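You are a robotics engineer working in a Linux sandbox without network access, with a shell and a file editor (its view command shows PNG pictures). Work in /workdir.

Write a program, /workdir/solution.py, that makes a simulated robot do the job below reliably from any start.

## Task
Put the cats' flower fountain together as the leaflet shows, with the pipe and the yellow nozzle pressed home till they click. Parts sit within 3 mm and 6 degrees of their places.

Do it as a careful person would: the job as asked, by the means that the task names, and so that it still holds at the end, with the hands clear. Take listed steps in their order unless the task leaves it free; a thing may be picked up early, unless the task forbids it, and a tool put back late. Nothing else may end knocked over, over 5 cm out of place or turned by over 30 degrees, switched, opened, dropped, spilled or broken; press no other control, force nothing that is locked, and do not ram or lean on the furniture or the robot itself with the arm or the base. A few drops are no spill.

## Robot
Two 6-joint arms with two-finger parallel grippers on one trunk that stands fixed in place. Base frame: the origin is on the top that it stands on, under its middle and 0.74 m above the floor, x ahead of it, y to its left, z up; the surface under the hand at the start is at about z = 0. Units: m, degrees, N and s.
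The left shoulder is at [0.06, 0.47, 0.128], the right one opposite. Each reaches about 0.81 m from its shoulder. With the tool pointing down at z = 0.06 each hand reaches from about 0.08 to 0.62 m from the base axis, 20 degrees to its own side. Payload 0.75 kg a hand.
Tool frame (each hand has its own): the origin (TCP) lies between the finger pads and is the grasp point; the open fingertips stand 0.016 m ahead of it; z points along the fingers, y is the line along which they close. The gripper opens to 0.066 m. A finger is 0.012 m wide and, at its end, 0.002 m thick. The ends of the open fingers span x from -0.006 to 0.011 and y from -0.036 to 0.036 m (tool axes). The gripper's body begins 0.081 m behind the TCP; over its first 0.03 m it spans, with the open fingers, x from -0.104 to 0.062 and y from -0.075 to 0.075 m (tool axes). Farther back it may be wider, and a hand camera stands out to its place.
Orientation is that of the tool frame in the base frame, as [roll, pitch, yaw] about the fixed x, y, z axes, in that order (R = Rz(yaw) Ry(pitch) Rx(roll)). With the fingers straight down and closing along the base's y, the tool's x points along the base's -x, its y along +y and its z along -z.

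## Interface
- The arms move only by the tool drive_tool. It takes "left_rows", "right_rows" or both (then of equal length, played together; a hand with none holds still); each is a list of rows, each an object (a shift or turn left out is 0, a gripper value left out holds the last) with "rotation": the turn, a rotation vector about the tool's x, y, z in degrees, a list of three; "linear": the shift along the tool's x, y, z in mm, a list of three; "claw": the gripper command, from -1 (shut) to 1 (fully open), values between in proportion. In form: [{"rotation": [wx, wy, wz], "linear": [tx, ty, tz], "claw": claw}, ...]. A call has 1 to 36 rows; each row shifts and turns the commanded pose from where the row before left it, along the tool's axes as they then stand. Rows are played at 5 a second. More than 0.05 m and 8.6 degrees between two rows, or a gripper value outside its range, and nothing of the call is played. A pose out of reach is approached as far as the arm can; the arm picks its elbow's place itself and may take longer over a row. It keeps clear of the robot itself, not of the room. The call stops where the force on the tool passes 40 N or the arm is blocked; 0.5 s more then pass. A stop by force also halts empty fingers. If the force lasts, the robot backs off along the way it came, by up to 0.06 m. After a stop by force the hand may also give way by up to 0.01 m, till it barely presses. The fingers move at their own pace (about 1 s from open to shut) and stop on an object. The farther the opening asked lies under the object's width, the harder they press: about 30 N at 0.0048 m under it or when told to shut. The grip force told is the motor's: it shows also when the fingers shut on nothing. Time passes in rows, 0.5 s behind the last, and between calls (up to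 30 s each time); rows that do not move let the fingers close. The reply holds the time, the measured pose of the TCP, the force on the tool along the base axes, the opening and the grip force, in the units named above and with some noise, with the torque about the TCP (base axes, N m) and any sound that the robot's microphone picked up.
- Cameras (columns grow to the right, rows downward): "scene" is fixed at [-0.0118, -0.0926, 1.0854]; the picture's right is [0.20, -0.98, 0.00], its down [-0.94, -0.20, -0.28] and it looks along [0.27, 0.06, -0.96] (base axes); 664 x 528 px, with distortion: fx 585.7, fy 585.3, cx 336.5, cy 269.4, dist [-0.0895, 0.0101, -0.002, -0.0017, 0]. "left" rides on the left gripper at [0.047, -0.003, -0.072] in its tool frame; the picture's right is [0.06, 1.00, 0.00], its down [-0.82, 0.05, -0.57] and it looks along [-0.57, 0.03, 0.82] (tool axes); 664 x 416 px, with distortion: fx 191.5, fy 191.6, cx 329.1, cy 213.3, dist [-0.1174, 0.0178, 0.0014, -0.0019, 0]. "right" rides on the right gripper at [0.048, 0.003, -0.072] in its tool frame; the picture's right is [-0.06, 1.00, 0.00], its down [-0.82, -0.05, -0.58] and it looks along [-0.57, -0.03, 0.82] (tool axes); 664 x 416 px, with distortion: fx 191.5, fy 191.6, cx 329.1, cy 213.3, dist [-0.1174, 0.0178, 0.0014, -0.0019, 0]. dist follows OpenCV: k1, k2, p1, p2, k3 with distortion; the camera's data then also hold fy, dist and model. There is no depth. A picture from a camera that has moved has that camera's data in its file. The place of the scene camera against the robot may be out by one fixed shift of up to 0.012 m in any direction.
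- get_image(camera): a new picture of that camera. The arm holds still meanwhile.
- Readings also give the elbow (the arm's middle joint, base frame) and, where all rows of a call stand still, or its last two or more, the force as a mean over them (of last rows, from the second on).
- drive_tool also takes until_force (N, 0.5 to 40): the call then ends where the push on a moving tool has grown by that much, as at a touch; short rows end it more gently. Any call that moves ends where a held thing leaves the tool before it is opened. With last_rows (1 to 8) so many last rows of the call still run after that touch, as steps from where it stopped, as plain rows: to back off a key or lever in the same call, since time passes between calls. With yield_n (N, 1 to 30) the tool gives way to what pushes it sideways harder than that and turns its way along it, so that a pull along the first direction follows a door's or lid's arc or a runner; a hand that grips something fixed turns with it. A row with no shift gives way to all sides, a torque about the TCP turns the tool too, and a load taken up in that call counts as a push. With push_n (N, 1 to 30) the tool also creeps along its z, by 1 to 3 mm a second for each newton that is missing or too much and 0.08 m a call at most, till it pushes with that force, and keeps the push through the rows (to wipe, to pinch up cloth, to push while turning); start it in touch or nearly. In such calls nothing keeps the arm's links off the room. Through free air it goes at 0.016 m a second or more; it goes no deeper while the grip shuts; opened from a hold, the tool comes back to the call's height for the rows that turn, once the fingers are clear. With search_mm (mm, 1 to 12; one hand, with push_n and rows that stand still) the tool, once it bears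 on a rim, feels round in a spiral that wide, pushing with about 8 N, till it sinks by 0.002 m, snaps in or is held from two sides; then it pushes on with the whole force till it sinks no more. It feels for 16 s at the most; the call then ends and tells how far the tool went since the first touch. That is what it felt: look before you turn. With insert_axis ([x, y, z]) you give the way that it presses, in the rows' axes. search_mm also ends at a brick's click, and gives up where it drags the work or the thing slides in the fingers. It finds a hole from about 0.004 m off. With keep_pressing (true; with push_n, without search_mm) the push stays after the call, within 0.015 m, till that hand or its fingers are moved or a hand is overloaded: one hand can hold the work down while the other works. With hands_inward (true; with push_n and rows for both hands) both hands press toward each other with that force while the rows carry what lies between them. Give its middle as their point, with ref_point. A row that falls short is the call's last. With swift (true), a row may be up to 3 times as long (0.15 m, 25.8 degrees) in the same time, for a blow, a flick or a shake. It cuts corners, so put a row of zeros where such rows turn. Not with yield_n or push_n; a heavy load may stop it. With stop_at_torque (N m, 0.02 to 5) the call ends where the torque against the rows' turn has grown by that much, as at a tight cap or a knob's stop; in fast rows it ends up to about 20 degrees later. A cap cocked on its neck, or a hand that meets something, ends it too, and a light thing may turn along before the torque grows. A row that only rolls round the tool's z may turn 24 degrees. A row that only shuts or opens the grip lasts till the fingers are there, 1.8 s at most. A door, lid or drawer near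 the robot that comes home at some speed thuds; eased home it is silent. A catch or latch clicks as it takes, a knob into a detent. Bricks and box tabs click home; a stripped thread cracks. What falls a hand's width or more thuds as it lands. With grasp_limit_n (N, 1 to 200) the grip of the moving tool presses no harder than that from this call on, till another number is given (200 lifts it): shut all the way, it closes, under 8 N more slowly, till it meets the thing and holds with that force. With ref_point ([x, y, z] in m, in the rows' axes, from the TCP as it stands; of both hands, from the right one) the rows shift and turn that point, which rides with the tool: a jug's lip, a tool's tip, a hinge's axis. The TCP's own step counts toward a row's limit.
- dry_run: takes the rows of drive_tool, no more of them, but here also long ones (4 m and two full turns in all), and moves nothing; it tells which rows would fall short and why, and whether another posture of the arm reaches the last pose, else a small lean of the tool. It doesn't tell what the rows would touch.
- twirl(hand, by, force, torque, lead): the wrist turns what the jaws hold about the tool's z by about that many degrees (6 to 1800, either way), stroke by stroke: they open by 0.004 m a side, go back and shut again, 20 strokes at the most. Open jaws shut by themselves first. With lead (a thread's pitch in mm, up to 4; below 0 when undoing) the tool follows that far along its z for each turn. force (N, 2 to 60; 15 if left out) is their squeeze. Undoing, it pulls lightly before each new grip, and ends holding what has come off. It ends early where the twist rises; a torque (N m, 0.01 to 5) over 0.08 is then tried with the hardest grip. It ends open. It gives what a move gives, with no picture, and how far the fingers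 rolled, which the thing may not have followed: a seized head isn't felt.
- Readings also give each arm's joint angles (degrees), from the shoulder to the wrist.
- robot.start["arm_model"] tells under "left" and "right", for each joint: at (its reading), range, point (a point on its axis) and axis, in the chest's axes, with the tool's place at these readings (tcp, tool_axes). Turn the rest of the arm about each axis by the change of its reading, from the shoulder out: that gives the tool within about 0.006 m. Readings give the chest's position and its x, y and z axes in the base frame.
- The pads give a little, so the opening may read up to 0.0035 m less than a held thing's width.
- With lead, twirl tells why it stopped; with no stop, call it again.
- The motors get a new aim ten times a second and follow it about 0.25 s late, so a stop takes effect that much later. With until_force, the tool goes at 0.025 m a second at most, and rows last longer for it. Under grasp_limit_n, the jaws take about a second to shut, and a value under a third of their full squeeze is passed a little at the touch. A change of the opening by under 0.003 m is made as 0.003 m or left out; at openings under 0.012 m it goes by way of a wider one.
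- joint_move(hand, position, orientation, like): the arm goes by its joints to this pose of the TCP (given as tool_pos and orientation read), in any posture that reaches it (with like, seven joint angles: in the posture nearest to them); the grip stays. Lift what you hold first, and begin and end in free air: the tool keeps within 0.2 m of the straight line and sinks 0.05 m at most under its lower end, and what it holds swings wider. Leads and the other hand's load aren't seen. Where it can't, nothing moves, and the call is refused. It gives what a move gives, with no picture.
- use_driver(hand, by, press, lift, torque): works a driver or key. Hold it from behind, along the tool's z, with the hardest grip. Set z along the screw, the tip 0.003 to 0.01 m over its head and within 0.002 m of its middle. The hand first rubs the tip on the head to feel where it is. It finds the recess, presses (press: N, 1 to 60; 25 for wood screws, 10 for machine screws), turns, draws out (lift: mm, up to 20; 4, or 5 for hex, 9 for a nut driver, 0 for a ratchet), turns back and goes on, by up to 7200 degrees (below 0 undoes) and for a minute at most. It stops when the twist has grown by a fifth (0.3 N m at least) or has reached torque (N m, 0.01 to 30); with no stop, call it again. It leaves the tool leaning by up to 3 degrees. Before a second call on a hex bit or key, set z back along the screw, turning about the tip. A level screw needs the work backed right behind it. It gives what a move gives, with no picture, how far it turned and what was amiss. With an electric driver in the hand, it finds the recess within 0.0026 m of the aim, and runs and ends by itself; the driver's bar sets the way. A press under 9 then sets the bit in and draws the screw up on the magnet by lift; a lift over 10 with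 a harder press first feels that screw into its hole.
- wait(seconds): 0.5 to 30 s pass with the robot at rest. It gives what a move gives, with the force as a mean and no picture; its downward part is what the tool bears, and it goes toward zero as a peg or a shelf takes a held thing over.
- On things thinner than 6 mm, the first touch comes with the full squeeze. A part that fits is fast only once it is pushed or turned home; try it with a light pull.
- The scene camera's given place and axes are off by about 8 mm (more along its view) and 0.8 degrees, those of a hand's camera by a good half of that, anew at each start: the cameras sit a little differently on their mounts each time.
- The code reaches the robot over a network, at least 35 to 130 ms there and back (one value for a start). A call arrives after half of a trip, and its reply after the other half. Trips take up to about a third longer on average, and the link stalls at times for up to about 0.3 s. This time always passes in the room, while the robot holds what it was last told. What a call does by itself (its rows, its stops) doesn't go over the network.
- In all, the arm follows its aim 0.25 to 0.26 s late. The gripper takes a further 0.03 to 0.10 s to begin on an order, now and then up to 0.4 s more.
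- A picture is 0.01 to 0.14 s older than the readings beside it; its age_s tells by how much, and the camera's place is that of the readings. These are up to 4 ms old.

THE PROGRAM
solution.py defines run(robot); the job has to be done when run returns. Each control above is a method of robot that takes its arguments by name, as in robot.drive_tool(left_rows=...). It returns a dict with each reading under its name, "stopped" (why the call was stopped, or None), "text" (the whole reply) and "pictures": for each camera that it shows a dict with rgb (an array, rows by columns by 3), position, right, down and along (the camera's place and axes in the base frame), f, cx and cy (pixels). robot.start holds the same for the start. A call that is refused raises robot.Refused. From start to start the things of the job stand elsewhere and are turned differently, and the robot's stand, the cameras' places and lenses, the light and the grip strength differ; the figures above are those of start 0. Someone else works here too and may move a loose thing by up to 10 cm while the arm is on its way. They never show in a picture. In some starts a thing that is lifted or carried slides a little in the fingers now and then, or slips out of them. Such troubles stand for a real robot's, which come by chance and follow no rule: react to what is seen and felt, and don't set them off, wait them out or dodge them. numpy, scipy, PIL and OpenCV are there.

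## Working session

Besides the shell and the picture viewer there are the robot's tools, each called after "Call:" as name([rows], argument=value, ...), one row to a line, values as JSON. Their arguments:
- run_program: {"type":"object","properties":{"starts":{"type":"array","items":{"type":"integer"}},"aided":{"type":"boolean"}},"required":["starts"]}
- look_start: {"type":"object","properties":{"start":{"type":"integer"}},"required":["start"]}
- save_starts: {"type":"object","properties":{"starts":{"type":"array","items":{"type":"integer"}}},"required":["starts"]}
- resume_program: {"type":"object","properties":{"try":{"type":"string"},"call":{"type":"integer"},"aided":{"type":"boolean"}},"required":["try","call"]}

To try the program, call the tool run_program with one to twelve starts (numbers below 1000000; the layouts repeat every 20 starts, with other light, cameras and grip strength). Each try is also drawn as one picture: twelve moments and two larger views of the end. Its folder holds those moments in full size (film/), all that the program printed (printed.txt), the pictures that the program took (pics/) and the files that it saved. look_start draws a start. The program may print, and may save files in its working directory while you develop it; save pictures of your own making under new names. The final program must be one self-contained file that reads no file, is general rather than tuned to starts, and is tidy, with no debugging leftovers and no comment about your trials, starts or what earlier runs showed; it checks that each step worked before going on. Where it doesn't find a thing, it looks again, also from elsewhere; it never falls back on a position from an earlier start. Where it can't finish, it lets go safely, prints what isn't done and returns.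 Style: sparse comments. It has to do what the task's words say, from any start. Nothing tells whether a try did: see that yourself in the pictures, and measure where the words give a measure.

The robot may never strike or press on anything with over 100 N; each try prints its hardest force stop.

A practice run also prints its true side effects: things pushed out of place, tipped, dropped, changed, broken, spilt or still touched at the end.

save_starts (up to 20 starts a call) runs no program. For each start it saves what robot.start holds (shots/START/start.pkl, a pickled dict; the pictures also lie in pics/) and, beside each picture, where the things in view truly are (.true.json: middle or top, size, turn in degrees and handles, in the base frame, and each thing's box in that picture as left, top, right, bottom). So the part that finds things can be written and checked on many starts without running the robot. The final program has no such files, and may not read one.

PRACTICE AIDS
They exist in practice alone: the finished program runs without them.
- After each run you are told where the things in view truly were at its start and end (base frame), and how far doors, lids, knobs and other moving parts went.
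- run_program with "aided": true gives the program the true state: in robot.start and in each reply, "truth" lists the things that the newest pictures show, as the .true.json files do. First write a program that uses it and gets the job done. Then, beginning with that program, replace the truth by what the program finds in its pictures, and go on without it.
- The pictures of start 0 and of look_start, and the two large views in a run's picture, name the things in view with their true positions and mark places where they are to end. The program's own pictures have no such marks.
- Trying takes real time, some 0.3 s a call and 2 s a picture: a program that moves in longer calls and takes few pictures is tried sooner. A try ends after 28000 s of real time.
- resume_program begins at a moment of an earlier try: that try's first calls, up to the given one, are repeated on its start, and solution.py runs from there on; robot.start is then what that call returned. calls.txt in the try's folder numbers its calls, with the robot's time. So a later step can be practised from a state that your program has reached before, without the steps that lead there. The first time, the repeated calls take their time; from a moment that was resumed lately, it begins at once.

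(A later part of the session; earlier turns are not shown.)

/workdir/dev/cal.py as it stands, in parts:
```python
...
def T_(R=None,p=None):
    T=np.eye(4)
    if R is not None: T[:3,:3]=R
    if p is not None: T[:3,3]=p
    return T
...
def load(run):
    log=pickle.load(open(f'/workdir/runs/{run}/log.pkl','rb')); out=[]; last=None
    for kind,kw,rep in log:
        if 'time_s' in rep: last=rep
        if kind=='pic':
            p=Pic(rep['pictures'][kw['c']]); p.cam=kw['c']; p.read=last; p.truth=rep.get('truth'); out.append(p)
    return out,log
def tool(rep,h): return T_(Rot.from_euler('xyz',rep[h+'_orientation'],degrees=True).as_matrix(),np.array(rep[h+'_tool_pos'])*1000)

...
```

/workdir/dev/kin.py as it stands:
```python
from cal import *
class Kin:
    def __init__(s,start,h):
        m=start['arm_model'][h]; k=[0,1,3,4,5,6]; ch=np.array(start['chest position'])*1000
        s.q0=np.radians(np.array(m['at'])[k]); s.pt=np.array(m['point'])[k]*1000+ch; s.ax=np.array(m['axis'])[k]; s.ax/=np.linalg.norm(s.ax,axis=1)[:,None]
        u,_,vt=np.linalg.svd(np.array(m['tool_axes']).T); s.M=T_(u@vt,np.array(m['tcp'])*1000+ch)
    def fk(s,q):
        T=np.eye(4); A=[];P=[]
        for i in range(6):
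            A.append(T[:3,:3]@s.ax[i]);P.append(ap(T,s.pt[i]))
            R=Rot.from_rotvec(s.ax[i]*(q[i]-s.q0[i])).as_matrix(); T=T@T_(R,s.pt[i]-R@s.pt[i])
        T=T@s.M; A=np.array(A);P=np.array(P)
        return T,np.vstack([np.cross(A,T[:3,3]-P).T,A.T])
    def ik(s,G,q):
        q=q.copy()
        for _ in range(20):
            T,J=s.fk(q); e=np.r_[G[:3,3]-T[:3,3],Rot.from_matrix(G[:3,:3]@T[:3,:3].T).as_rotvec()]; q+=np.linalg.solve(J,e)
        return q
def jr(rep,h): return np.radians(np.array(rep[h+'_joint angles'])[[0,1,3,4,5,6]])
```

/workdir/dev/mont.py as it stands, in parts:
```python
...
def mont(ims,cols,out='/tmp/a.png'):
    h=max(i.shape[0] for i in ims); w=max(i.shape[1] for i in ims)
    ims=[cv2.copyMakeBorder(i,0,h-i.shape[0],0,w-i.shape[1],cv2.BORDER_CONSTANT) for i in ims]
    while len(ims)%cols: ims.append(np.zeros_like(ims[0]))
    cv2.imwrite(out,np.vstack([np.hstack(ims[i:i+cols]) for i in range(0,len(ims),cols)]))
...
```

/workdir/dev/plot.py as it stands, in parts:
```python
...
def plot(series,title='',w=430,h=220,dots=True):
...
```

```bash
cd /workdir/dev && cat > c8.py <<'E'
from kin import *
np.set_printoptions(precision=3,suppress=True,linewidth=220)
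for run in ('006_start0','007_start1','007_start10'):
    log=pickle.load(open(f'/workdir/runs/{run}/log.pkl','rb')); st=log[0][2]
    for h in ('left','right'):
        K=Kin(st,h); S=[];Tq=[]
        for kind,kw,rep in log[1:]:
            if kind!='go' or kw.get('h')!=h or rep['stopped']: continue
            q=K.ik(tool(rep,h),jr(rep,h)); qc=K.ik(T_(kw['R'],np.array(kw['p'])*1000),q); T,J=K.fk(q)
            J=J.copy(); J[:3]/=1000
            tau=J.T@np.r_[rep[h+'_force'],rep[h+'_wrist_torque']]
            if abs(qc-q).max()<.1: S.append(np.degrees(qc-q));Tq.append(tau)
        if len(S)<8: continue
        S=np.array(S);Tq=np.array(Tq); print(run,h,len(S))
        for j in range(6):
            a=np.polyfit(Tq[:,j],S[:,j],1); print('  j',j,'deg/Nm',a,'res',np.std(S[:,j]-np.polyval(a,Tq[:,j])).round(3),'sd',S[:,j].std().round(2),'tau sd',Tq[:,j].std().round(2),'rng',Tq[:,j].min().round(2),Tq[:,j].max().round(2))
E
python c8.py
```

```text
006_start0 right 14
  j 0 deg/Nm [ 0.159 -0.053] res 0.313 sd 0.31 tau sd 0.17 rng -0.31 0.25
  j 1 deg/Nm [-0.134  0.525] res 0.365 sd 0.65 tau sd 4.0 rng -12.28 1.98
  j 2 deg/Nm [-0.183  0.158] res 0.87 sd 0.98 tau sd 2.49 rng -4.39 4.05
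  j 3 deg/Nm [-0.969  0.216] res 0.425 sd 0.44 tau sd 0.12 rng -0.19 0.19
  j 4 deg/Nm [-0.22  -0.439] res 1.046 sd 1.08 tau sd 1.26 rng -1.49 2.78
  j 5 deg/Nm [ 1.411 -0.045] res 0.296 sd 0.31 tau sd 0.07 rng -0.14 0.12
007_start1 left 38
  j 0 deg/Nm [0.289 0.033] res 0.705 sd 0.71 tau sd 0.25 rng -0.62 0.38
  j 1 deg/Nm [ 0.274 -0.136] res 1.173 sd 1.2 tau sd 0.89 rng -1.98 1.9
  j 2 deg/Nm [-0.078 -0.393] res 1.717 sd 1.73 tau sd 2.37 rng -4.19 3.7
  j 3 deg/Nm [-0.651  0.29 ] res 0.351 sd 0.36 tau sd 0.15 rng -0.32 0.38
  j 4 deg/Nm [-0.049  0.052] res 0.802 sd 0.81 tau sd 2.01 rng -4.02 3.37
  j 5 deg/Nm [-4.04  0.09] res 0.805 sd 0.88 tau sd 0.09 rng -0.12 0.13
007_start1 right 45
  j 0 deg/Nm [-0.017  0.345] res 0.285 sd 0.29 tau sd 0.26 rng -0.59 0.55
  j 1 deg/Nm [0.23  0.179] res 0.461 sd 0.5 tau sd 0.84 rng -1.21 1.95
  j 2 deg/Nm [-0.189 -0.371] res 0.27 sd 0.54 tau sd 2.48 rng -3.7 4.03
  j 3 deg/Nm [ 0.068 -0.358] res 0.522 sd 0.52 tau sd 0.19 rng -0.49 0.37
  j 4 deg/Nm [0.049 0.166] res 0.227 sd 0.24 tau sd 1.63 rng -3.0 2.96
  j 5 deg/Nm [-3.846  0.459] res 0.319 sd 0.53 tau sd 0.11 rng -0.15 0.14
007_start10 left 35
  j 0 deg/Nm [-0.774 -0.037] res 0.671 sd 0.71 tau sd 0.28 rng -0.6 0.75
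  j 1 deg/Nm [ 0.111 -0.224] res 1.313 sd 1.32 tau sd 1.04 rng -1.41 2.5
  j 2 deg/Nm [-0.005 -0.046] res 1.755 sd 1.75 tau sd 2.38 rng -4.12 3.65
  j 3 deg/Nm [-0.273  0.091] res 0.288 sd 0.29 tau sd 0.16 rng -0.24 0.36
  j 4 deg/Nm [-0.082 -0.272] res 0.69 sd 0.7 tau sd 1.78 rng -4.2 3.45
  j 5 deg/Nm [-4.824  0.026] res 0.69 sd 0.83 tau sd 0.1 rng -0.14 0.16
007_start10 right 45
  j 0 deg/Nm [-0.198  0.387] res 0.28 sd 0.28 tau sd 0.25 rng -0.62 0.56
  j 1 deg/Nm [0.272 0.19 ] res 0.552 sd 0.62 tau sd 1.02 rng -1.56 2.51
  j 2 deg/Nm [-0.191 -0.53 ] res 0.435 sd 0.69 tau sd 2.8 rng -4.12 4.14
  j 3 deg/Nm [-0.07  -0.556] res 0.453 sd 0.45 tau sd 0.15 rng -0.25 0.3
  j 4 deg/Nm [0.06  0.172] res 0.286 sd 0.31 tau sd 1.98 rng -3.31 3.21
  j 5 deg/Nm [-3.492  0.415] res 0.41 sd 0.55 tau sd 0.1 rng -0.13 0.15
```

```bash
cd /workdir/dev && cat > c9.py <<'E'
from kin import *
np.set_printoptions(precision=2,suppress=True,linewidth=220,floatmode='fixed',sign=' ')
log=pickle.load(open(f'/workdir/runs/006_start0/log.pkl','rb')); st=log[0][2]; h='right'; K=Kin(st,h)
for kind,kw,rep in log[-16:]:
    q=K.ik(tool(rep,h),jr(rep,h)); qc=K.ik(T_(kw['R'],np.array(kw['p'])*1000),q); T,J=K.fk(q); J=J.copy(); J[:3]/=1000
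    print(kw['p'][2].round(3),T[:3,3].round(1),'F',np.array(rep[h+'_force']),np.array(rep[h+'_wrist_torque']),'lag',np.degrees(qc-q),'JF',J[:3].T@rep[h+'_force'],rep['stopped'] and 'S')
print()
for kind,kw,rep in log[60:74]:
    q=K.ik(tool(rep,h),jr(rep,h)); qc=kw['q']; T,J=K.fk(q); J=J.copy(); J[:3]/=1000
    print(kw['tag'],'q',np.degrees(q),'lag',np.degrees(qc-q),'F',np.array(rep[h+'_force']),np.array(rep[h+'_wrist_torque']))
E
python c9.py
```

```text
Traceback (most recent call last):
  File "/workdir/dev/c9.py", line 5, in <module>
    q=K.ik(tool(rep,h),jr(rep,h)); qc=K.ik(T_(kw['R'],np.array(kw['p'])*1000),q); T,J=K.fk(q); J=J.copy(); J[:3]/=1000
                                              ~~^^^^^
KeyError: 'R'
```

```bash
cd /workdir/dev && sed -i 's/for kind,kw,rep in log\[-16:\]:/for kind,kw,rep in [l for l in log if l[0]=="go"][-15:]:/' c9.py && python c9.py
```

```text
0.22 [ 299.70 -399.10  219.20] F [ 6.70  2.40  3.40] [-0.06 -0.09 -0.09] lag [ 0.30  0.20 -0.32 -0.64  0.41  0.02] JF [ 0.10 -0.20 -2.52  0.10 -1.42  0.00] None
0.16 [ 299.00 -399.30  218.70] F [ 5.60  3.10  2.10] [-0.03 -0.08 -0.10] lag [ 44.20  63.26 -75.05  -0.64  11.97  44.03] JF [ 0.34  0.04 -1.95  0.29 -1.25  0.00] None
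0.22 [ 297.20 -400.90  218.90] F [-0.30  1.50  0.20] [ 0.02 -0.03 -0.02] lag [ -7515.12   5395.87   1010.34 -13902.14   -293.39  -4814.74] JF [ 0.38 -0.04 -0.08  0.31 -0.02 -0.00] None
0.2 [ 198.90 -103.90  199.30] F [-2.30 -8.80 -4.30] [ 0.10  0.01  0.08] lag [-0.06  0.75 -1.13  0.22  0.35  0.02] JF [-0.38  1.04  3.28 -0.19  1.81  0.00] None
0.04 [201.00 -97.00  47.20] F [ 1.60  1.60  4.50] [-0.04  0.08  0.06] lag [-0.20  0.75  0.44  0.44 -0.20 -0.13] JF [-0.37 -1.96 -1.90 -0.16 -0.43 -0.00] None
0.03 [200.80 -97.20  36.10] F [ 0.90  1.50  2.80] [-0.02  0.11  0.06] lag [-0.22  0.72  0.26  0.45  0.02 -0.26] JF [-0.12 -1.27 -1.34 -0.06 -0.35 -0.00] None
0.025 [200.80 -96.90  31.90] F [ 0.90  1.70  3.50] [-0.07  0.09  0.11] lag [-0.24  0.77  0.36  0.45 -0.13 -0.28] JF [-0.10 -1.58 -1.58 -0.05 -0.39 -0.00] None
0.02 [201.30 -96.20  26.20] F [ 0.90  1.60  3.30] [-0.07  0.06  0.03] lag [-0.20  0.58  0.50  0.46 -0.09 -0.26] JF [-0.11 -1.50 -1.50 -0.05 -0.37 -0.00] None
0.015 [201.70 -95.40  21.20] F [ 0.50  1.40  4.00] [-0.06  0.10  0.00] lag [-0.19  0.46  0.70  0.46 -0.17 -0.25] JF [ 0.01 -1.76 -1.55 -0.00 -0.31 -0.00] None
0.01 [201.40 -95.00  17.50] F [ 1.10  1.90  8.60] [-0.18  0.15  0.10] lag [-0.25  0.58  0.82  0.46 -0.41 -0.32] JF [-0.14 -3.69 -2.94 -0.07 -0.46 -0.00] None
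0.005 [201.40 -95.00  17.50] F [-0.80 -1.40 19.00] [-0.35  0.31  0.05] lag [-0.26  1.27  0.88  0.50 -0.93 -0.35] JF [ 0.10 -7.44 -4.10  0.02  0.24  0.00] None
-0.0 [201.30 -95.00  17.50] F [-1.70 -3.40 25.60] [-0.46  0.43  0.09] lag [-0.26  1.91  1.02  0.45 -1.62 -0.32] JF [ 0.16 -9.84 -4.92  0.04  0.64  0.00] None
-0.005 [201.30 -95.00  17.40] F [-3.50 -8.80 35.20] [-0.63  0.53  0.12] lag [-0.24  2.54  1.15  0.41 -2.29 -0.28] JF [  0.07 -13.06  -5.17   0.01   1.72   0.00] None
-0.01 [201.00 -94.60  17.70] F [-0.80  0.00 -0.40] [ 0.10 -0.07 -0.03] lag [-0.28  3.19  1.36  0.37 -3.05 -0.30] JF [ 0.30  0.19  0.20  0.12  0.06 -0.00] S
0.2 [ 199.50 -102.20  217.80] F [ 0.60 -0.30 -5.10] [ 0.00 -0.07 -0.03] lag [-0.16  0.59  2.63  0.41 -3.17 -0.27] JF [-0.26  2.00  1.54 -0.13  0.01  0.00] None

play q [ 56.68  31.56  56.39   0.01  91.94  56.54] lag [ 0.11  0.00 -0.25  0.26  0.45 -0.55] F [ 4.00  3.90  1.30] [ 0.04 -0.08 -0.08]
play q [ 56.64  31.52  56.46   0.01  91.91  56.40] lag [-0.45  0.04 -0.24  0.26  0.52 -0.41] F [ 3.30  7.00  2.10] [ 0.04 -0.07 -0.09]
play q [ 56.42  31.84  56.31   0.21  92.34  56.38] lag [-0.30  0.62 -0.10  0.06  0.15  0.18] F [-2.90 -4.20 -0.50] [ 0.01 -0.08  0.03]
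play q [ 56.57  31.87  56.51   0.10  91.92  56.53] lag [ 0.15 -0.31 -0.14  0.00  0.21  0.18] F [ 6.60  9.10  2.90] [-0.07  0.06  0.10]
play q [ 56.72  30.20  61.50   0.04  88.68  56.68] lag [ 0.18 -1.01  0.31 -0.00  0.07  0.21] F [  9.80  13.80   2.60] [-0.10  0.06  0.11]
play q [56.82 29.52 61.90 -0.18 88.59 56.68] lag [ 0.09 -1.02  0.33  0.22  0.09  0.20] F [  9.50  12.90   1.90] [ 0.03  0.01  0.10]
play q [56.83 29.19 62.41 -0.18 88.41 56.69] lag [-0.49 -0.69 -0.17  0.44  0.27  0.20] F [  8.80  13.80   2.10] [-0.08  0.03  0.09]
play q [ 56.42  29.13  62.53   0.43  88.15  56.67] lag [-0.16  0.25 -1.18  0.06  0.73  0.22] F [-2.20 -2.20 -1.50] [-0.10 -0.04 -0.01]
play q [ 56.57  29.12  62.29   0.23  88.50  56.82] lag [ 0.29  0.64 -1.55 -0.14  0.83  0.07] F [-6.30 -8.90 -4.10] [ 0.13  0.04  0.08]
play q [56.82 29.27 61.65 -0.05 88.70 56.68] lag [ 0.22  0.88 -1.28 -0.05  0.74 -0.35] F [ -7.40 -11.50  -3.20] [ 0.03  0.07 -0.10]
play q [56.86 29.90 60.36 -0.02 89.49 56.62] lag [ 0.18  1.12 -1.72  0.12  1.04  0.42] F [ -7.70 -13.80  -4.20] [ 0.06 -0.07  0.10]
play q [ 56.90  30.49  59.54   0.15  90.20  56.96] lag [ 0.14  0.77 -1.07  0.01  0.54  0.28] F [ -8.30 -12.90  -3.70] [ 0.01 -0.11  0.09]
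play q [56.91 30.53 59.43 -0.04 90.36 56.96] lag [ 0.14 -0.18 -0.07  0.00 -0.12 -0.33] F [ 0.40 -1.10 -1.10] [-0.03  0.06 -0.12]
play q [ 56.87  30.54  59.68   0.01  89.67  56.72] lag [-0.31 -0.57  0.44  0.15 -0.10 -0.23] F [  8.40  11.40   3.70] [-0.09  0.00  0.02]
```

```bash
cd /workdir/dev && cat > c8.py <<'E'
from kin import *
from plot import *
np.set_printoptions(precision=2,suppress=True,linewidth=220,floatmode='fixed',sign=' ')
run='006_start0'
log=pickle.load(open(f'/workdir/runs/{run}/log.pkl','rb')); st=log[0][2]
for h in ('right','left'):
    K=Kin(st,h); S=[];Tq=[];JJ=[];Q=[];QC=[]
    for kind,kw,rep in log[1:]:
        if kind!='q' or kw.get('h')!=h or rep['stopped']: continue
        q=K.ik(tool(rep,h),jr(rep,h)); qc=kw['q']; T,J=K.fk(q); JJ.append(J.copy())
        J=J.copy(); J[:3]/=1000
        S.append(np.degrees(qc-q));Tq.append(J.T@np.r_[rep[h+'_force'],rep[h+'_wrist_torque']]);Q.append(np.degrees(q));QC.append(np.degrees(qc))
    S=np.array(S);Tq=np.array(Tq); Q=np.array(Q);QC=np.array(QC); print(run,h,len(S))
    for j in range(6):
        a=np.polyfit(Tq[:,j],S[:,j],1); print('  j',j,'deg/Nm',a,'res',np.std(S[:,j]-np.polyval(a,Tq[:,j])).round(3),'sd',S[:,j].std().round(2),'tau sd',Tq[:,j].std().round(2),'rng',Tq[:,j].min().round(2),Tq[:,j].max().round(2))
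    if h=='right':
        for i in range(1,36): print('dc',QC[i]-QC[i-1],'dq',Q[i]-Q[i-1],'tau',Tq[i],'lagmm',JJ[i][:3]@np.radians(S[i]))
E
python c8.py; cat plot.py
```

```text
006_start0 right 144
  j 0 deg/Nm [-0.41 -0.09] res 0.18 sd 0.23 tau sd 0.35 rng -0.99 0.8
  j 1 deg/Nm [ 0.24 -0.08] res 0.6 sd 0.66 tau sd 1.13 rng -1.89 2.53
  j 2 deg/Nm [-0.14 -0.38] res 0.32 sd 0.53 tau sd 3.11 rng -4.31 4.37
  j 3 deg/Nm [-0.16  0.06] res 0.133 sd 0.14 tau sd 0.14 rng -0.35 0.34
  j 4 deg/Nm [ 0.00  0.25] res 0.262 sd 0.26 tau sd 2.3 rng -3.4 3.14
  j 5 deg/Nm [-2.86 -0.14] res 0.171 sd 0.33 tau sd 0.1 rng -0.15 0.15
dc [-0.25 -0.39  1.37  0.09 -0.56 -0.25] dq [-0.03  0.07  0.99  0.00 -0.70 -0.03] tau [ 0.63 -1.89 -2.52  0.24 -1.19 -0.07] lagmm [ 0.51 -1.59 -2.98]
dc [-0.22 -0.46  0.38  0.08  0.14 -0.22] dq [-0.04 -0.02  0.51  0.00 -0.13  0.06] tau [ 0.41 -1.31 -3.12  0.12 -2.04 -0.06] lagmm [ 1.25 -2.79  1.56]
dc [-0.18 -0.44 -0.13  0.08  0.27 -0.28] dq [-0.17  0.01 -0.07 -0.02  0.64 -0.07] tau [-0.16  0.57 -0.85 -0.07 -1.14  0.10] lagmm [ 1.78 -1.48  5.77]
dc [-0.01 -0.45 -0.06  0.10 -0.37 -0.21] dq [-0.09 -0.06  0.05  0.11 -0.16 -0.09] tau [ 0.41  1.38 -0.50  0.31 -1.23  0.11] lagmm [ 1.83 -0.27  9.78]
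dc [ 0.07 -0.39 -0.12 -0.01 -0.21 -0.12] dq [-0.01 -0.39 -0.13 -0.01 -0.21 -0.41] tau [ 0.60  1.12 -0.66  0.29 -1.13  0.14] lagmm [ 1.13  0.05  9.83]
dc [ 1.96  0.59 -4.32  0.00  3.72  2.17] dq [ 1.67 -0.16 -3.50 -0.01  3.30  1.47] tau [-0.16  1.92  2.39 -0.08  1.08 -0.10] lagmm [-0.34  2.62  7.63]
dc [ 0.29  0.75 -0.81  0.01  0.43  0.69] dq [ 0.24  0.03 -0.83  0.07  0.49  0.74] tau [-0.70  1.53  3.66 -0.26  2.55 -0.11] lagmm [-0.25  3.34  1.30]
dc [ 0.06  0.72  0.02 -0.06 -0.07 -0.04] dq [ 0.09  0.31 -0.09 -0.09 -0.27  0.08] tau [-0.33  0.77  2.75 -0.20  2.18 -0.11] lagmm [-0.51  2.62 -2.86]
dc [-0.03  0.41  0.11  0.03  0.20 -0.13] dq [-0.03  0.46 -0.10  0.08  0.28 -0.02] tau [-0.53 -0.18  1.63 -0.25  1.65 -0.10] lagmm [-0.59  2.07 -3.52]
dc [-0.00 -0.05  0.21 -0.05 -0.07 -0.11] dq [ 0.02 -0.01  0.03 -0.03 -0.16  0.02] tau [-0.44 -0.29  0.68 -0.20  0.75 -0.05] lagmm [-0.86  1.14 -4.07]
dc [-0.02 -0.04  0.18 -0.02  0.09 -0.12] dq [-0.01  0.24 -0.03 -0.04  0.24 -0.01] tau [ 0.10 -0.28  0.05  0.02  0.27 -0.07] lagmm [-1.04  0.79 -2.70]
dc [-1.25  0.91 -0.37  0.02 -0.76 -1.35] dq [-0.90  0.60  0.02  0.05 -0.71 -0.70] tau [ 0.08 -0.14  1.37  0.08  1.40  0.08] lagmm [ 2.59  0.49 -3.35]
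dc [-0.36  0.31 -0.39 -0.03 -0.05 -0.66] dq [-0.24  0.32 -0.05  0.03 -0.12 -0.74] tau [ 0.19  1.25  3.30  0.10  2.41  0.14] lagmm [ 4.12  0.56 -1.49]
dc [-0.12 -0.01 -0.34 -0.06  0.08  0.08] dq [-0.20  0.28 -0.67 -0.06  0.47 -0.20] tau [ 0.23  1.57  4.24  0.11  3.03  0.14] lagmm [ 3.54  1.02 -0.64]
dc [ 0.09 -0.29  0.32 -0.00 -0.39  0.29] dq [-0.04 -0.04  0.08  0.05 -0.84 -0.04] tau [ 0.52  0.13  0.36  0.21  0.22  0.08] lagmm [ 1.39 -0.60  0.25]
dc [ 0.13 -0.25  0.25 -0.05  0.44  0.33] dq [ 0.03  0.00 -0.03 -0.27  0.44  0.23] tau [ 0.56 -0.18 -0.62  0.25 -0.51 -0.11] lagmm [-0.58 -0.60  1.03]
dc [ 0.10 -0.25  0.27  0.22  0.00  0.10] dq [ 0.01  0.05  0.00  0.21  0.56  0.21] tau [ 0.18  0.54  0.42  0.01  0.03  0.03] lagmm [-0.85  0.59  2.20]
dc [-0.43  0.97  0.20  0.02 -1.75 -0.62] dq [-0.02  0.12  0.24  0.08 -1.97 -0.02] tau [ 0.58 -1.70 -1.71  0.24 -0.61  0.11] lagmm [ 2.29 -1.62 -5.11]
dc [-0.41  0.85 -0.05 -0.06  0.22 -0.60] dq [-0.39  0.32  0.56  0.13 -0.32 -0.79] tau [ 0.06 -1.60 -1.29  0.10 -0.26  0.09] lagmm [ 3.15 -1.76 -6.64]
dc [-0.01  0.53 -0.60 -0.19  0.55  0.19] dq [-0.15  0.74 -0.02 -0.05  0.81 -0.05] tau [ 0.45  1.13  3.65  0.27  2.74  0.11] lagmm [ 4.11  1.01 -1.77]
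dc [ 0.14 -0.21 -0.58 -0.14 -0.27  0.24] dq [-0.01  0.18 -0.62 -0.34 -0.14 -0.01] tau [ 0.22  2.13  3.90  0.13  2.51  0.00] lagmm [ 2.52  2.21  1.47]
dc [ 0.15 -0.39  0.04  0.19 -0.12  0.25] dq [-0.00  0.03 -0.55 -0.06  0.24  0.20] tau [-0.52  1.96  3.48 -0.22  2.22 -0.03] lagmm [ 0.11  2.61  2.14]
dc [ 0.15 -0.43  0.60  0.25 -0.37  0.05] dq [ 0.10 -0.03  0.27  0.22 -0.93  0.10] tau [-0.14 -1.16 -3.49 -0.17 -2.60 -0.13] lagmm [-2.19  0.24  3.92]
dc [-0.78 -3.86  3.37  0.03  1.00 -0.88] dq [-0.42 -3.79  3.68  0.31  0.55 -0.32] tau [ 0.30 -1.14 -4.27  0.12 -3.30  0.13] lagmm [ 0.95 -2.55  6.12]
dc [-0.37 -0.08 -0.31 -0.28  0.44 -0.57] dq [-0.38 -0.05  0.11 -0.17  0.56 -0.78] tau [ 0.11  1.39 -0.20  0.17 -1.00  0.13] lagmm [ 2.18 -1.17  8.50]
dc [ 0.01 -0.03 -0.42 -0.11 -0.11  0.21] dq [ 0.00  0.04 -0.61 -0.14  0.60  0.00] tau [ 0.20  2.30  2.63  0.13  1.08  0.03] lagmm [ 2.99  0.34  7.98]
dc [ 0.01 -0.06  0.20  0.03 -0.72  0.21] dq [ 0.01 -0.08 -0.16 -0.21 -0.87  0.11] tau [ 0.04 -0.15 -2.71  0.02 -2.33 -0.12] lagmm [ 1.33 -0.71  6.04]
dc [-0.01  0.01  0.36  0.25  0.16  0.10] dq [-0.04  0.05  0.16  0.33  0.01 -0.04] tau [ 0.80 -0.91 -3.99  0.20 -3.15 -0.15] lagmm [ 0.69 -1.72  5.33]
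dc [ 0.03 -0.04  0.20 -0.09  0.14  0.13] dq [-0.01 -0.18  0.60  0.03 -0.28  0.09] tau [ 0.27 -0.63 -4.13 -0.01 -3.34 -0.09] lagmm [ 0.75 -1.73  6.21]
dc [ 2.39  1.76 -2.37 -0.11  0.78  2.39] dq [ 2.18  0.52 -1.67 -0.26  0.98  2.47] tau [-0.20  1.71  4.27 -0.11  2.95 -0.14] lagmm [ 0.84  2.84 -0.79]
dc [ 0.21  1.23 -0.70  0.15 -0.20 -0.08] dq [ 0.19  1.33 -0.97 -0.07 -0.05  0.09] tau [-0.25  0.87  3.33 -0.10  2.66 -0.09] lagmm [-0.29  2.96 -1.44]
dc [ 0.03 -0.09  0.27  0.22 -0.15 -0.17] dq [-0.01  0.33 -0.38  0.29  0.34 -0.01] tau [-0.17  1.59  4.12 -0.10  2.89  0.08] lagmm [-0.78  2.42 -1.12]
dc [ 0.04 -0.42  0.64 -0.07 -0.50 -0.16] dq [ 0.00  0.10  0.27  0.09 -0.90  0.00] tau [-0.60 -0.96 -2.96 -0.13 -2.17  0.10] lagmm [-2.17 -0.21  1.52]
dc [ 0.04 -0.52  0.37 -0.16  0.41 -0.16] dq [-0.01 -0.05  0.43  0.05  0.12 -0.01] tau [-0.34 -1.00 -3.84 -0.08 -3.01  0.08] lagmm [-2.44 -1.23  5.96]
dc [ 0.05 -0.47 -0.06 -0.20  0.29 -0.15] dq [ 0.06  0.03 -0.08 -0.25  0.84 -0.34] tau [-0.35  1.24 -0.71 -0.02 -1.40  0.12] lagmm [-1.61  0.14 10.16]
006_start0 left 144
  j 0 deg/Nm [-0.47 -0.21] res 0.223 sd 0.27 tau sd 0.33 rng -0.87 0.85
  j 1 deg/Nm [ 0.12 -1.23] res 0.713 sd 0.74 tau sd 1.55 rng -2.11 2.69
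  j 2 deg/Nm [-0.08  0.89] res 0.629 sd 0.67 tau sd 2.91 rng -4.45 4.31
  j 3 deg/Nm [-0.24  0.61] res 0.121 sd 0.13 tau sd 0.14 rng -0.38 0.37
  j 4 deg/Nm [-0.01 -0.52] res 0.395 sd 0.4 tau sd 2.6 rng -4.3 3.75
  j 5 deg/Nm [-2.85 -0.12] res 0.195 sd 0.29 tau sd 0.08 rng -0.13 0.12
import cv2,numpy as np
COL=[(200,0,0),(0,0,220),(0,150,0),(0,150,200),(160,0,160),(90,90,90)]
def plot(series,title='',w=430,h=220,dots=True):
    im=np.full((h,w,3),255,np.uint8); X=np.concatenate([s[0] for s in series]);Y=np.concatenate([s[1] for s in series])
    x0,x1,y0,y1=X.min(),X.max()+1e-9,Y.min(),Y.max()+1e-9
    f=lambda x,y:np.column_stack([40+(np.array(x)-x0)/(x1-x0)*(w-50),h-15-(np.array(y)-y0)/(y1-y0)*(h-35)]).round().astype(np.int32)
    for v in np.linspace(y0,y1,5):
        q=f([x0],[v])[0]; cv2.line(im,(40,int(q[1])),(w,int(q[1])),(225,225,225)); cv2.putText(im,'%.2f'%v,(0,int(q[1])+4),0,.35,(0,0,0))
    for i,(x,y) in enumerate(series):
        q=f(x,y); cv2.polylines(im,[q],False,COL[i%6],1,cv2.LINE_AA)
        if dots:
            for a in q: cv2.circle(im,tuple(map(int,a)),1,COL[i%6],-1)
    cv2.putText(im,title+'  x %.1f..%.1f'%(x0,x1),(45,12),0,.4,(0,0,0)); return im
```

```bash
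cd /workdir/dev && cat e3.py && cat > c9.py <<'E'
from kin import *
from plot import *
np.set_printoptions(precision=2,suppress=True,linewidth=220,floatmode='fixed',sign=' ')
log=pickle.load(open(f'/workdir/runs/005_start0/log.pkl','rb')); st=log[0][2]
import collections
G=collections.OrderedDict()
for kind,kw,rep in log[1:]:
    G.setdefault((kind,kw.get('h'),kw.get('tag')),[]).append((kw,rep))
for k,v in G.items(): print(k,len(v))
E
python c9.py
```

```text
def run(robot):
    x = X(robot); K={h:Kin(robot.start,h) for h in ('left','right')}; out=[]
    home={'left':[0.3,0.4,0.22],'right':[0.3,-0.4,0.22]}
    def goq(h,q,tag,pad=0):
        T=K[h].fk(q)[0]; p0,R0=x.cmd[h]; x.cmd[h]=(T[:3,3],T[:3,:3])
        r=x.keep('q',robot.drive_tool(**{h+'_rows':x.rows(p0,R0,T[:3,3],T[:3,:3])+[{}]*pad}),h=h,q=q,tag=tag)
    try:
        for h in home: x.go(h,home[h],DOWN)
        for h,p in (('right',[0.33,-0.05,0.16]),('left',[0.27,0.3,0.17])):
            x.go(h,p,DOWN); q0=K[h].ik(T_(DOWN,np.array(p)),jr(x.last,h))
            sg=np.array([1,1,1,1,1,1.])
            for a in list(np.arange(0,2.01,.2))+list(np.arange(1.8,-2.01,-.2))+list(np.arange(-1.8,0.01,.2)): goq(h,q0+np.radians(a)*sg,'stair')
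            for k in range(6): goq(h,q0,'hold',5)
            for a in (2,0,-2,0,1,0,-1,0,2,0): goq(h,q0+np.radians(a)*sg,'step')
            x.go(h,home[h],DOWN)
    finally:
        x.save()
('go', 'left', None) 3
('go', 'right', None) 3
('q', 'right', 'stair') 41
('q', 'right', 'hold') 6
('q', 'right', 'step') 10
('q', 'left', 'stair') 41
('q', 'left', 'hold') 6
('q', 'left', 'step') 10
```

```bash
cd /workdir/dev && cat > c9.py <<'E'
from kin import *
from plot import *
np.set_printoptions(precision=2,suppress=True,linewidth=220,floatmode='fixed',sign=' ')
log=pickle.load(open(f'/workdir/runs/005_start0/log.pkl','rb')); st=log[0][2]; ims=[]
for h in ('right','left'):
    K=Kin(st,h); C=[];Q=[];Q2=[];TA=[]
    for kind,kw,rep in log[1:]:
        if kind=='q' and kw['h']==h and kw['tag']=='stair':
            q=K.ik(tool(rep,h),jr(rep,h)); C.append(np.degrees(kw['q'])); Q.append(np.degrees(q)); Q2.append(np.degrees(jr(rep,h))); J=K.fk(q)[1].copy(); J[:3]/=1000; TA.append(np.r_[rep[h+'_force'],rep[h+'_wrist_torque']])
    C=np.array(C);Q=np.array(Q);Q2=np.array(Q2);TA=np.array(TA); n=np.arange(len(C))
    for j in range(6): ims.append(plot([(n,C[:,j]-Q[:,j]),(n,C[:,j]-Q2[:,j])],f'{h} j{j} lag',w=400,h=190))
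    ims.append(plot([(n,TA[:,k]) for k in range(3)],'F',w=400,h=190)); ims.append(plot([(n,TA[:,3+k]) for k in range(3)],'M',w=400,h=190))
mont(ims,4)
E
python c9.py
```

```text
(no output)
```

View /tmp/a.png

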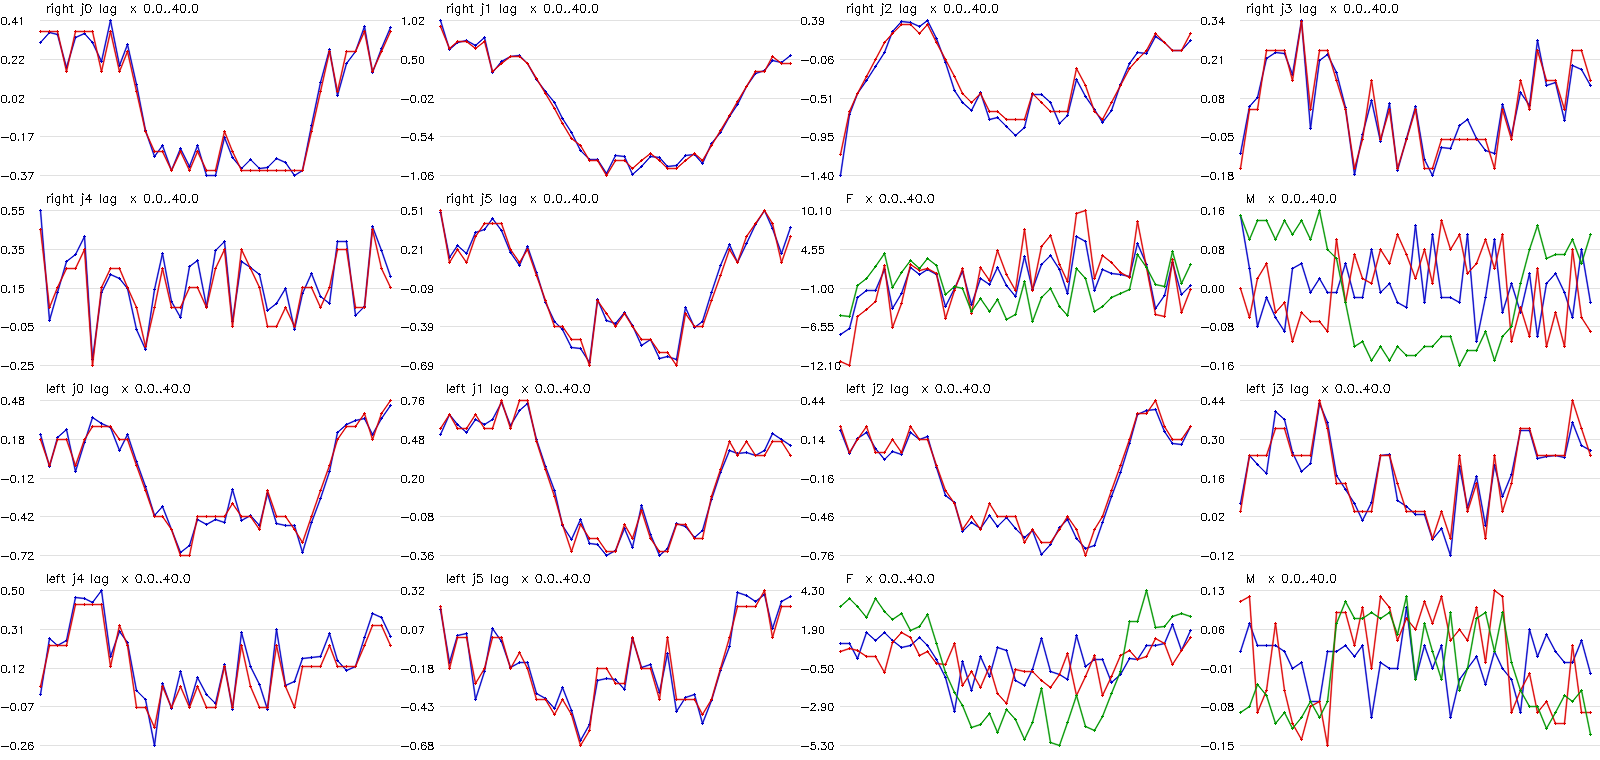

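```bash
cd /workdir/dev && python - <<'E'
from kin import *
pics,log=load('007_start10')
A=[p for p in pics if p.cam=='left']; B=[p for p in pics if p.cam=='right']; S=[p for p in pics if p.cam=='scene']
g=lambda p:(255*(p.rgb[...,::-1]/255.)**.8).astype(np.uint8)
mont([g(A[0]),g(A[15]),g(B[0]),g(B[20]),g(S[0])[60:476],g(A[4])],2)
for p in (A[0],A[15],B[0],B[20],A[4]): print(p.read[p.cam+'_tool_pos'],p.read[p.cam+'_orientation'],p.read[p.cam+'_width'])
print(len(A),len(B))
E
cat e5.py
```

```text
[0.3707, 0.2961, 0.1702] [179.8, -0.4, -179.9] 0.066
[0.3715, 0.2933, 0.1665] [179.5, -1.1, 180.0] 0.023
[0.3679, -0.319, 0.1694] [179.1, -0.6, 179.9] 0.066
[0.3034, -0.0256, 0.1721] [179.8, -0.1, -135.5] 0.066
[0.3725, 0.2946, 0.1698] [-179.8, -0.3, 134.8] 0.066
36 36
def run(robot):
    x = X(robot); x.quiet=True
    home={'left':[0.3,0.4,0.22],'right':[0.3,-0.4,0.22]}
    T={t['name']:np.array(t['centre']) for t in robot.start['truth']}
    b=T['fountain basin']
    def look(h,p,yaw=0,pitch=0):
        x.go(h,p,Rz(yaw)@Ry(-pitch)@DOWN); x.pic(h)
    try:
        for h in home: x.go(h,home[h],DOWN)
        x.pic('scene')
        for h,c,sg in (('left',T['fountain cover'],-1),('right',T['filter holder'],1)):
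            for yaw in (0,45,90,135,45,-45,-90,0): look(h,[c[0]-.03,c[1],.17],sg*yaw)
            for d in ([.03,0,0],[-.03,0,0],[0,.03,0],[0,-.03,0],[0,0,.04],[0,0,-.03]):
                x.go(h,np.array([c[0]-.03,c[1],.17])+d,DOWN); look(h,[c[0]-.03,c[1],.17])
            for claw in (.3,-.3,-.85,-1,1):
                x.keep('claw',robot.drive_tool(**{h+'_rows':[{'claw':claw},{},{}]})); x.pic(h); print(x.last[h+'_width'])
            for yaw in (0,45,90,135,180,90,0,-45,-90,0): look(h,[b[0],b[1],.17],sg*yaw)
            for d in ([.03,0,0],[-.03,0,0],[0,.03,0],[0,-.03,0],[0,0,.04],[0,0,-.03]):
                x.go(h,np.array([b[0],b[1],.17])+d,DOWN); look(h,[b[0],b[1],.17])
            look(h,[b[0],b[1]-sg*.2,.17],sg*90,25)
            x.go(h,home[h],DOWN)
    finally:
        x.save()
```

View /tmp/a.png

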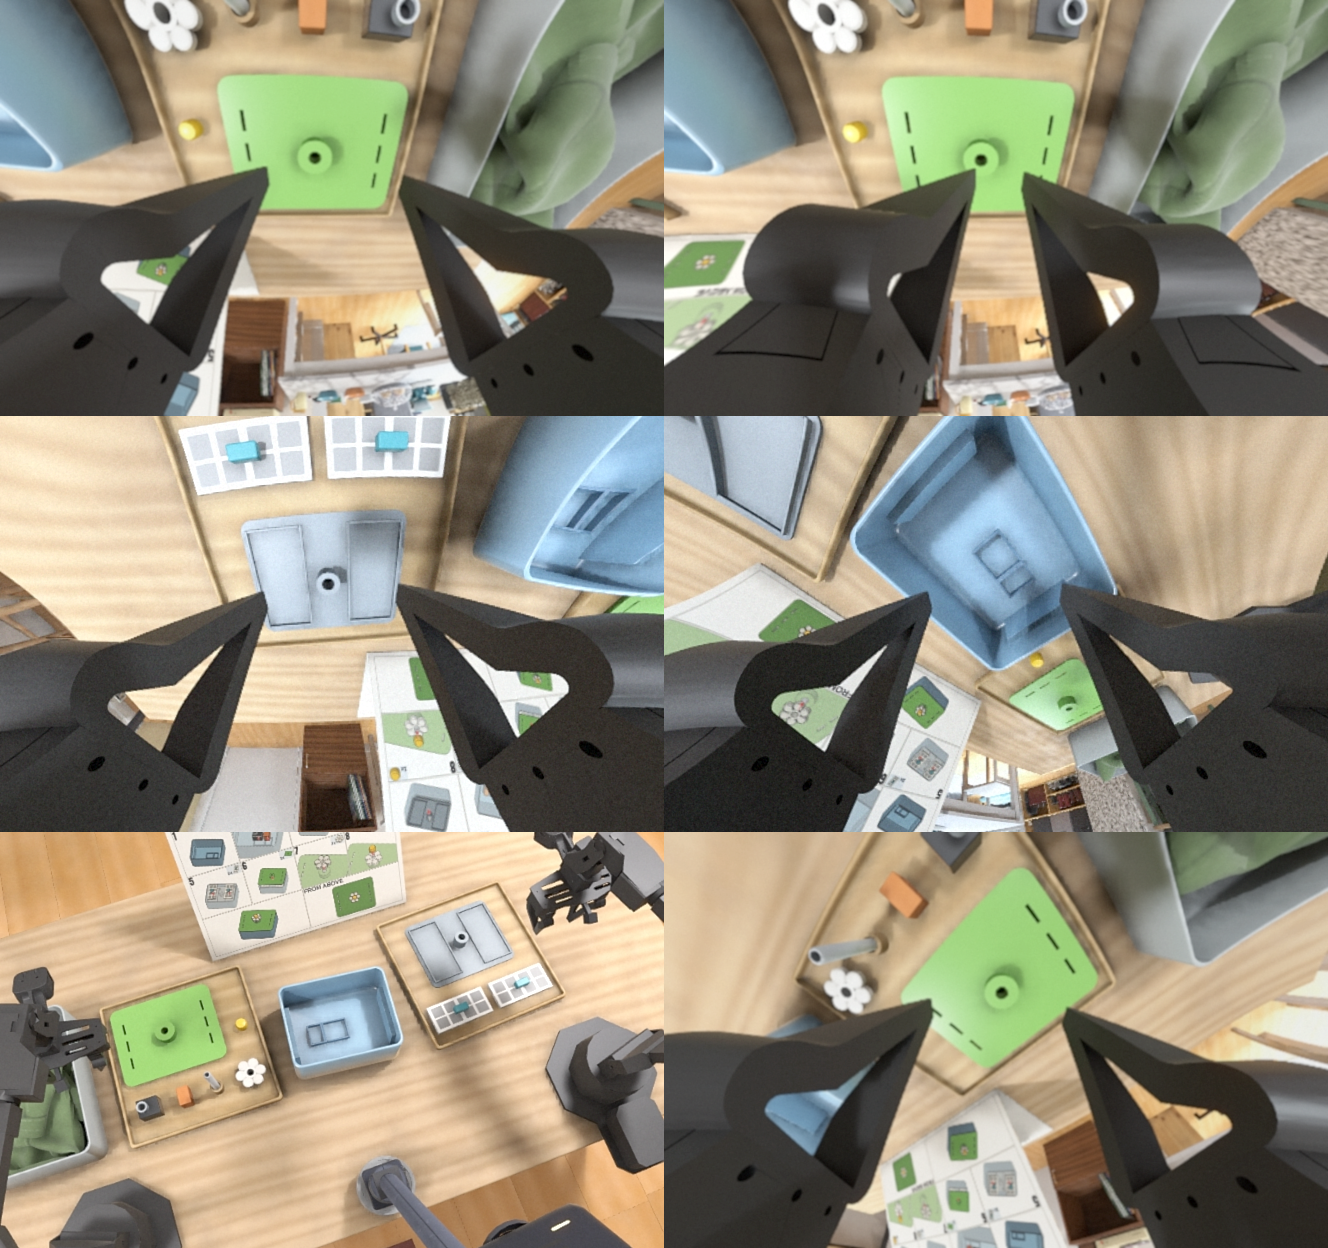

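```bash
cd /workdir/dev && cat c7.py && python c7.py 2>&1 | tail -40
```

```text
from kin import *
import json,warnings; warnings.simplefilter('ignore')
np.set_printoptions(precision=2,suppress=True,linewidth=220,floatmode='fixed',sign=' ')
par=pickle.load(open('par2.pkl','rb'))
PT=dict(basin=[[x,y,3] for x in(-50,-30) for y in(-30,0,30)],cover=[[x,y,10] for x in(-50,50) for y in(-50,0,50)],holder=[[x,y,4] for x in(-56,56) for y in(-30,0,30)],filter=[[0,y,24] for y in(-5,0,5)],
 pump=[[12,y,30] for y in(-8,0,8)],sponge=[[0,y,30] for y in(-8,0,8)],flower=[[19*np.cos(a),19*np.sin(a),17] for a in np.arange(6)*np.pi/3],nozzle=[[0,0,16]],pipe=[[0,0,z] for z in(50,60,70)])
R={}
for i in range(20):
    d=pickle.load(open(f'../shots/{i}/start.pkl','rb')); tr={}
    for c in ('scene','left','right'):
        for t in json.load(open(f'../shots/{i}/pics/000_{c}.true.json'))['things']: tr[t['name'],tuple(t['centre'])]=t
    W=truth_world(tr.values())
    for c in ('scene','left','right'):
        p=Pic(d['pictures'][c]); p.cam=c; p.objs=list(W)
        try:
            coarse(p,[(W[l][1],MOD[W[l][0]](par)) for l in W]); bundle([p],W,par,(8,5,3,2),move=False)
        except Exception as e: continue
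        for l in W:
            P,uv,n,key,ok,eye=view(p,inv(p.T)@W[l][1],MOD[W[l][0]](par))
            if ok.mean()<.4: continue
            dd,w=measure(p,uv[ok],n[ok],key[ok],2); q=((abs(dd)<.8)&(w>.3)).mean()
            if q<.55: continue
            u=p.proj(ap(inv(p.T)@W[l][1],np.array(PT[W[l][0]],float)))
            if u.min()<0 or u[:,0].max()>660: continue
            R.setdefault(W[l][0],[]).append((i,c,np.median(samp(p.im,u[None])[0],0)))
        X=np.array([[x,y,0] for x in range(200,500,20) for y in range(-500,400,20)],float); u=p.proj(ap(inv(p.T),X)); u=u[(u>0).all(1)&(u[:,0]<660)&(u[:,1]<(520 if c=='scene' else 170))]
        v=samp(p.im,u[None])[0]; v=v[(v[:,0]>v[:,1]*1.03)&(v[:,1]>v[:,2]*1.1)&(v[:,0]>90)]; R.setdefault('wood',[]).append((i,c,np.median(v,0)))
wood={(i,c):np.log(v+10) for i,c,v in R['wood']}
for k,v in R.items():
    L=np.log(np.array([a[2] for a in v])+10); f=lambda L:np.column_stack([L[:,0]-L[:,1],L[:,2]-L[:,1],L[:,1]]); A=f(L); B=f(L-np.array([wood[a[0],a[1]] for a in v]))
    print('%-7s'%k,len(v),'abs',*np.percentile(A,[3,50,97],axis=0).T,'rel',*np.percentile(B,[3,50,97],axis=0).T)
pump    42 abs [-0.05  0.03  0.10] [-0.10 -0.03  0.04] [ 4.29  4.63  4.92] rel [-0.20 -0.17 -0.13] [ 0.26  0.29  0.32] [-0.75 -0.49 -0.19]
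sponge  45 abs [ 0.10  0.42  0.53] [-0.61 -0.52 -0.11] [ 4.73  5.05  5.26] rel [-0.09  0.23  0.31] [-0.27 -0.19  0.18] [-0.43 -0.07  0.08]
holder  28 abs [-0.06 -0.01  0.05] [-0.07 -0.01  0.03] [ 4.96  5.33  5.50] rel [-0.22 -0.21 -0.18] [ 0.27  0.30  0.33] [-0.02  0.18  0.28]
filter  72 abs [-0.58 -0.44 -0.24] [-0.05  0.01  0.05] [ 5.21  5.42  5.57] rel [-0.77 -0.64 -0.43] [ 0.30  0.33  0.36] [ 0.09  0.22  0.38]
cover   49 abs [-0.34 -0.28 -0.22] [-0.76 -0.68 -0.54] [ 5.25  5.46  5.57] rel [-0.51 -0.49 -0.41] [-0.43 -0.34 -0.23] [ 0.20  0.30  0.43]
flower  47 abs [-0.02  0.06  0.13] [-0.15 -0.09 -0.01] [ 4.81  5.22  5.58] rel [-0.23 -0.14 -0.09] [ 0.17  0.23  0.35] [-0.25  0.09  0.43]
pipe    49 abs [-0.05  0.06  0.16] [-0.21 -0.10 -0.00] [ 4.10  5.00  5.39] rel [-0.22 -0.14 -0.07] [ 0.15  0.22  0.31] [-0.90 -0.12  0.26]
nozzle  45 abs [ 0.00  0.06  0.25] [-1.23 -0.73 -0.49] [ 5.14  5.50  5.58] rel [-0.21 -0.12  0.04] [-0.93 -0.42 -0.14] [ 0.11  0.33  0.48]
wood    60 abs [ 0.13  0.19  0.24] [-0.37 -0.32 -0.27] [ 4.96  5.15  5.30] rel [ 0.00  0.00  0.00] [ 0.00  0.00  0.00] [ 0.00  0.00  0.00]
basin   8 abs [-0.20 -0.16 -0.09] [ 0.03  0.08  0.09] [ 5.03  5.28  5.41] rel [-0.37 -0.36 -0.30] [ 0.36  0.38  0.41] [-0.01  0.05  0.21]
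```

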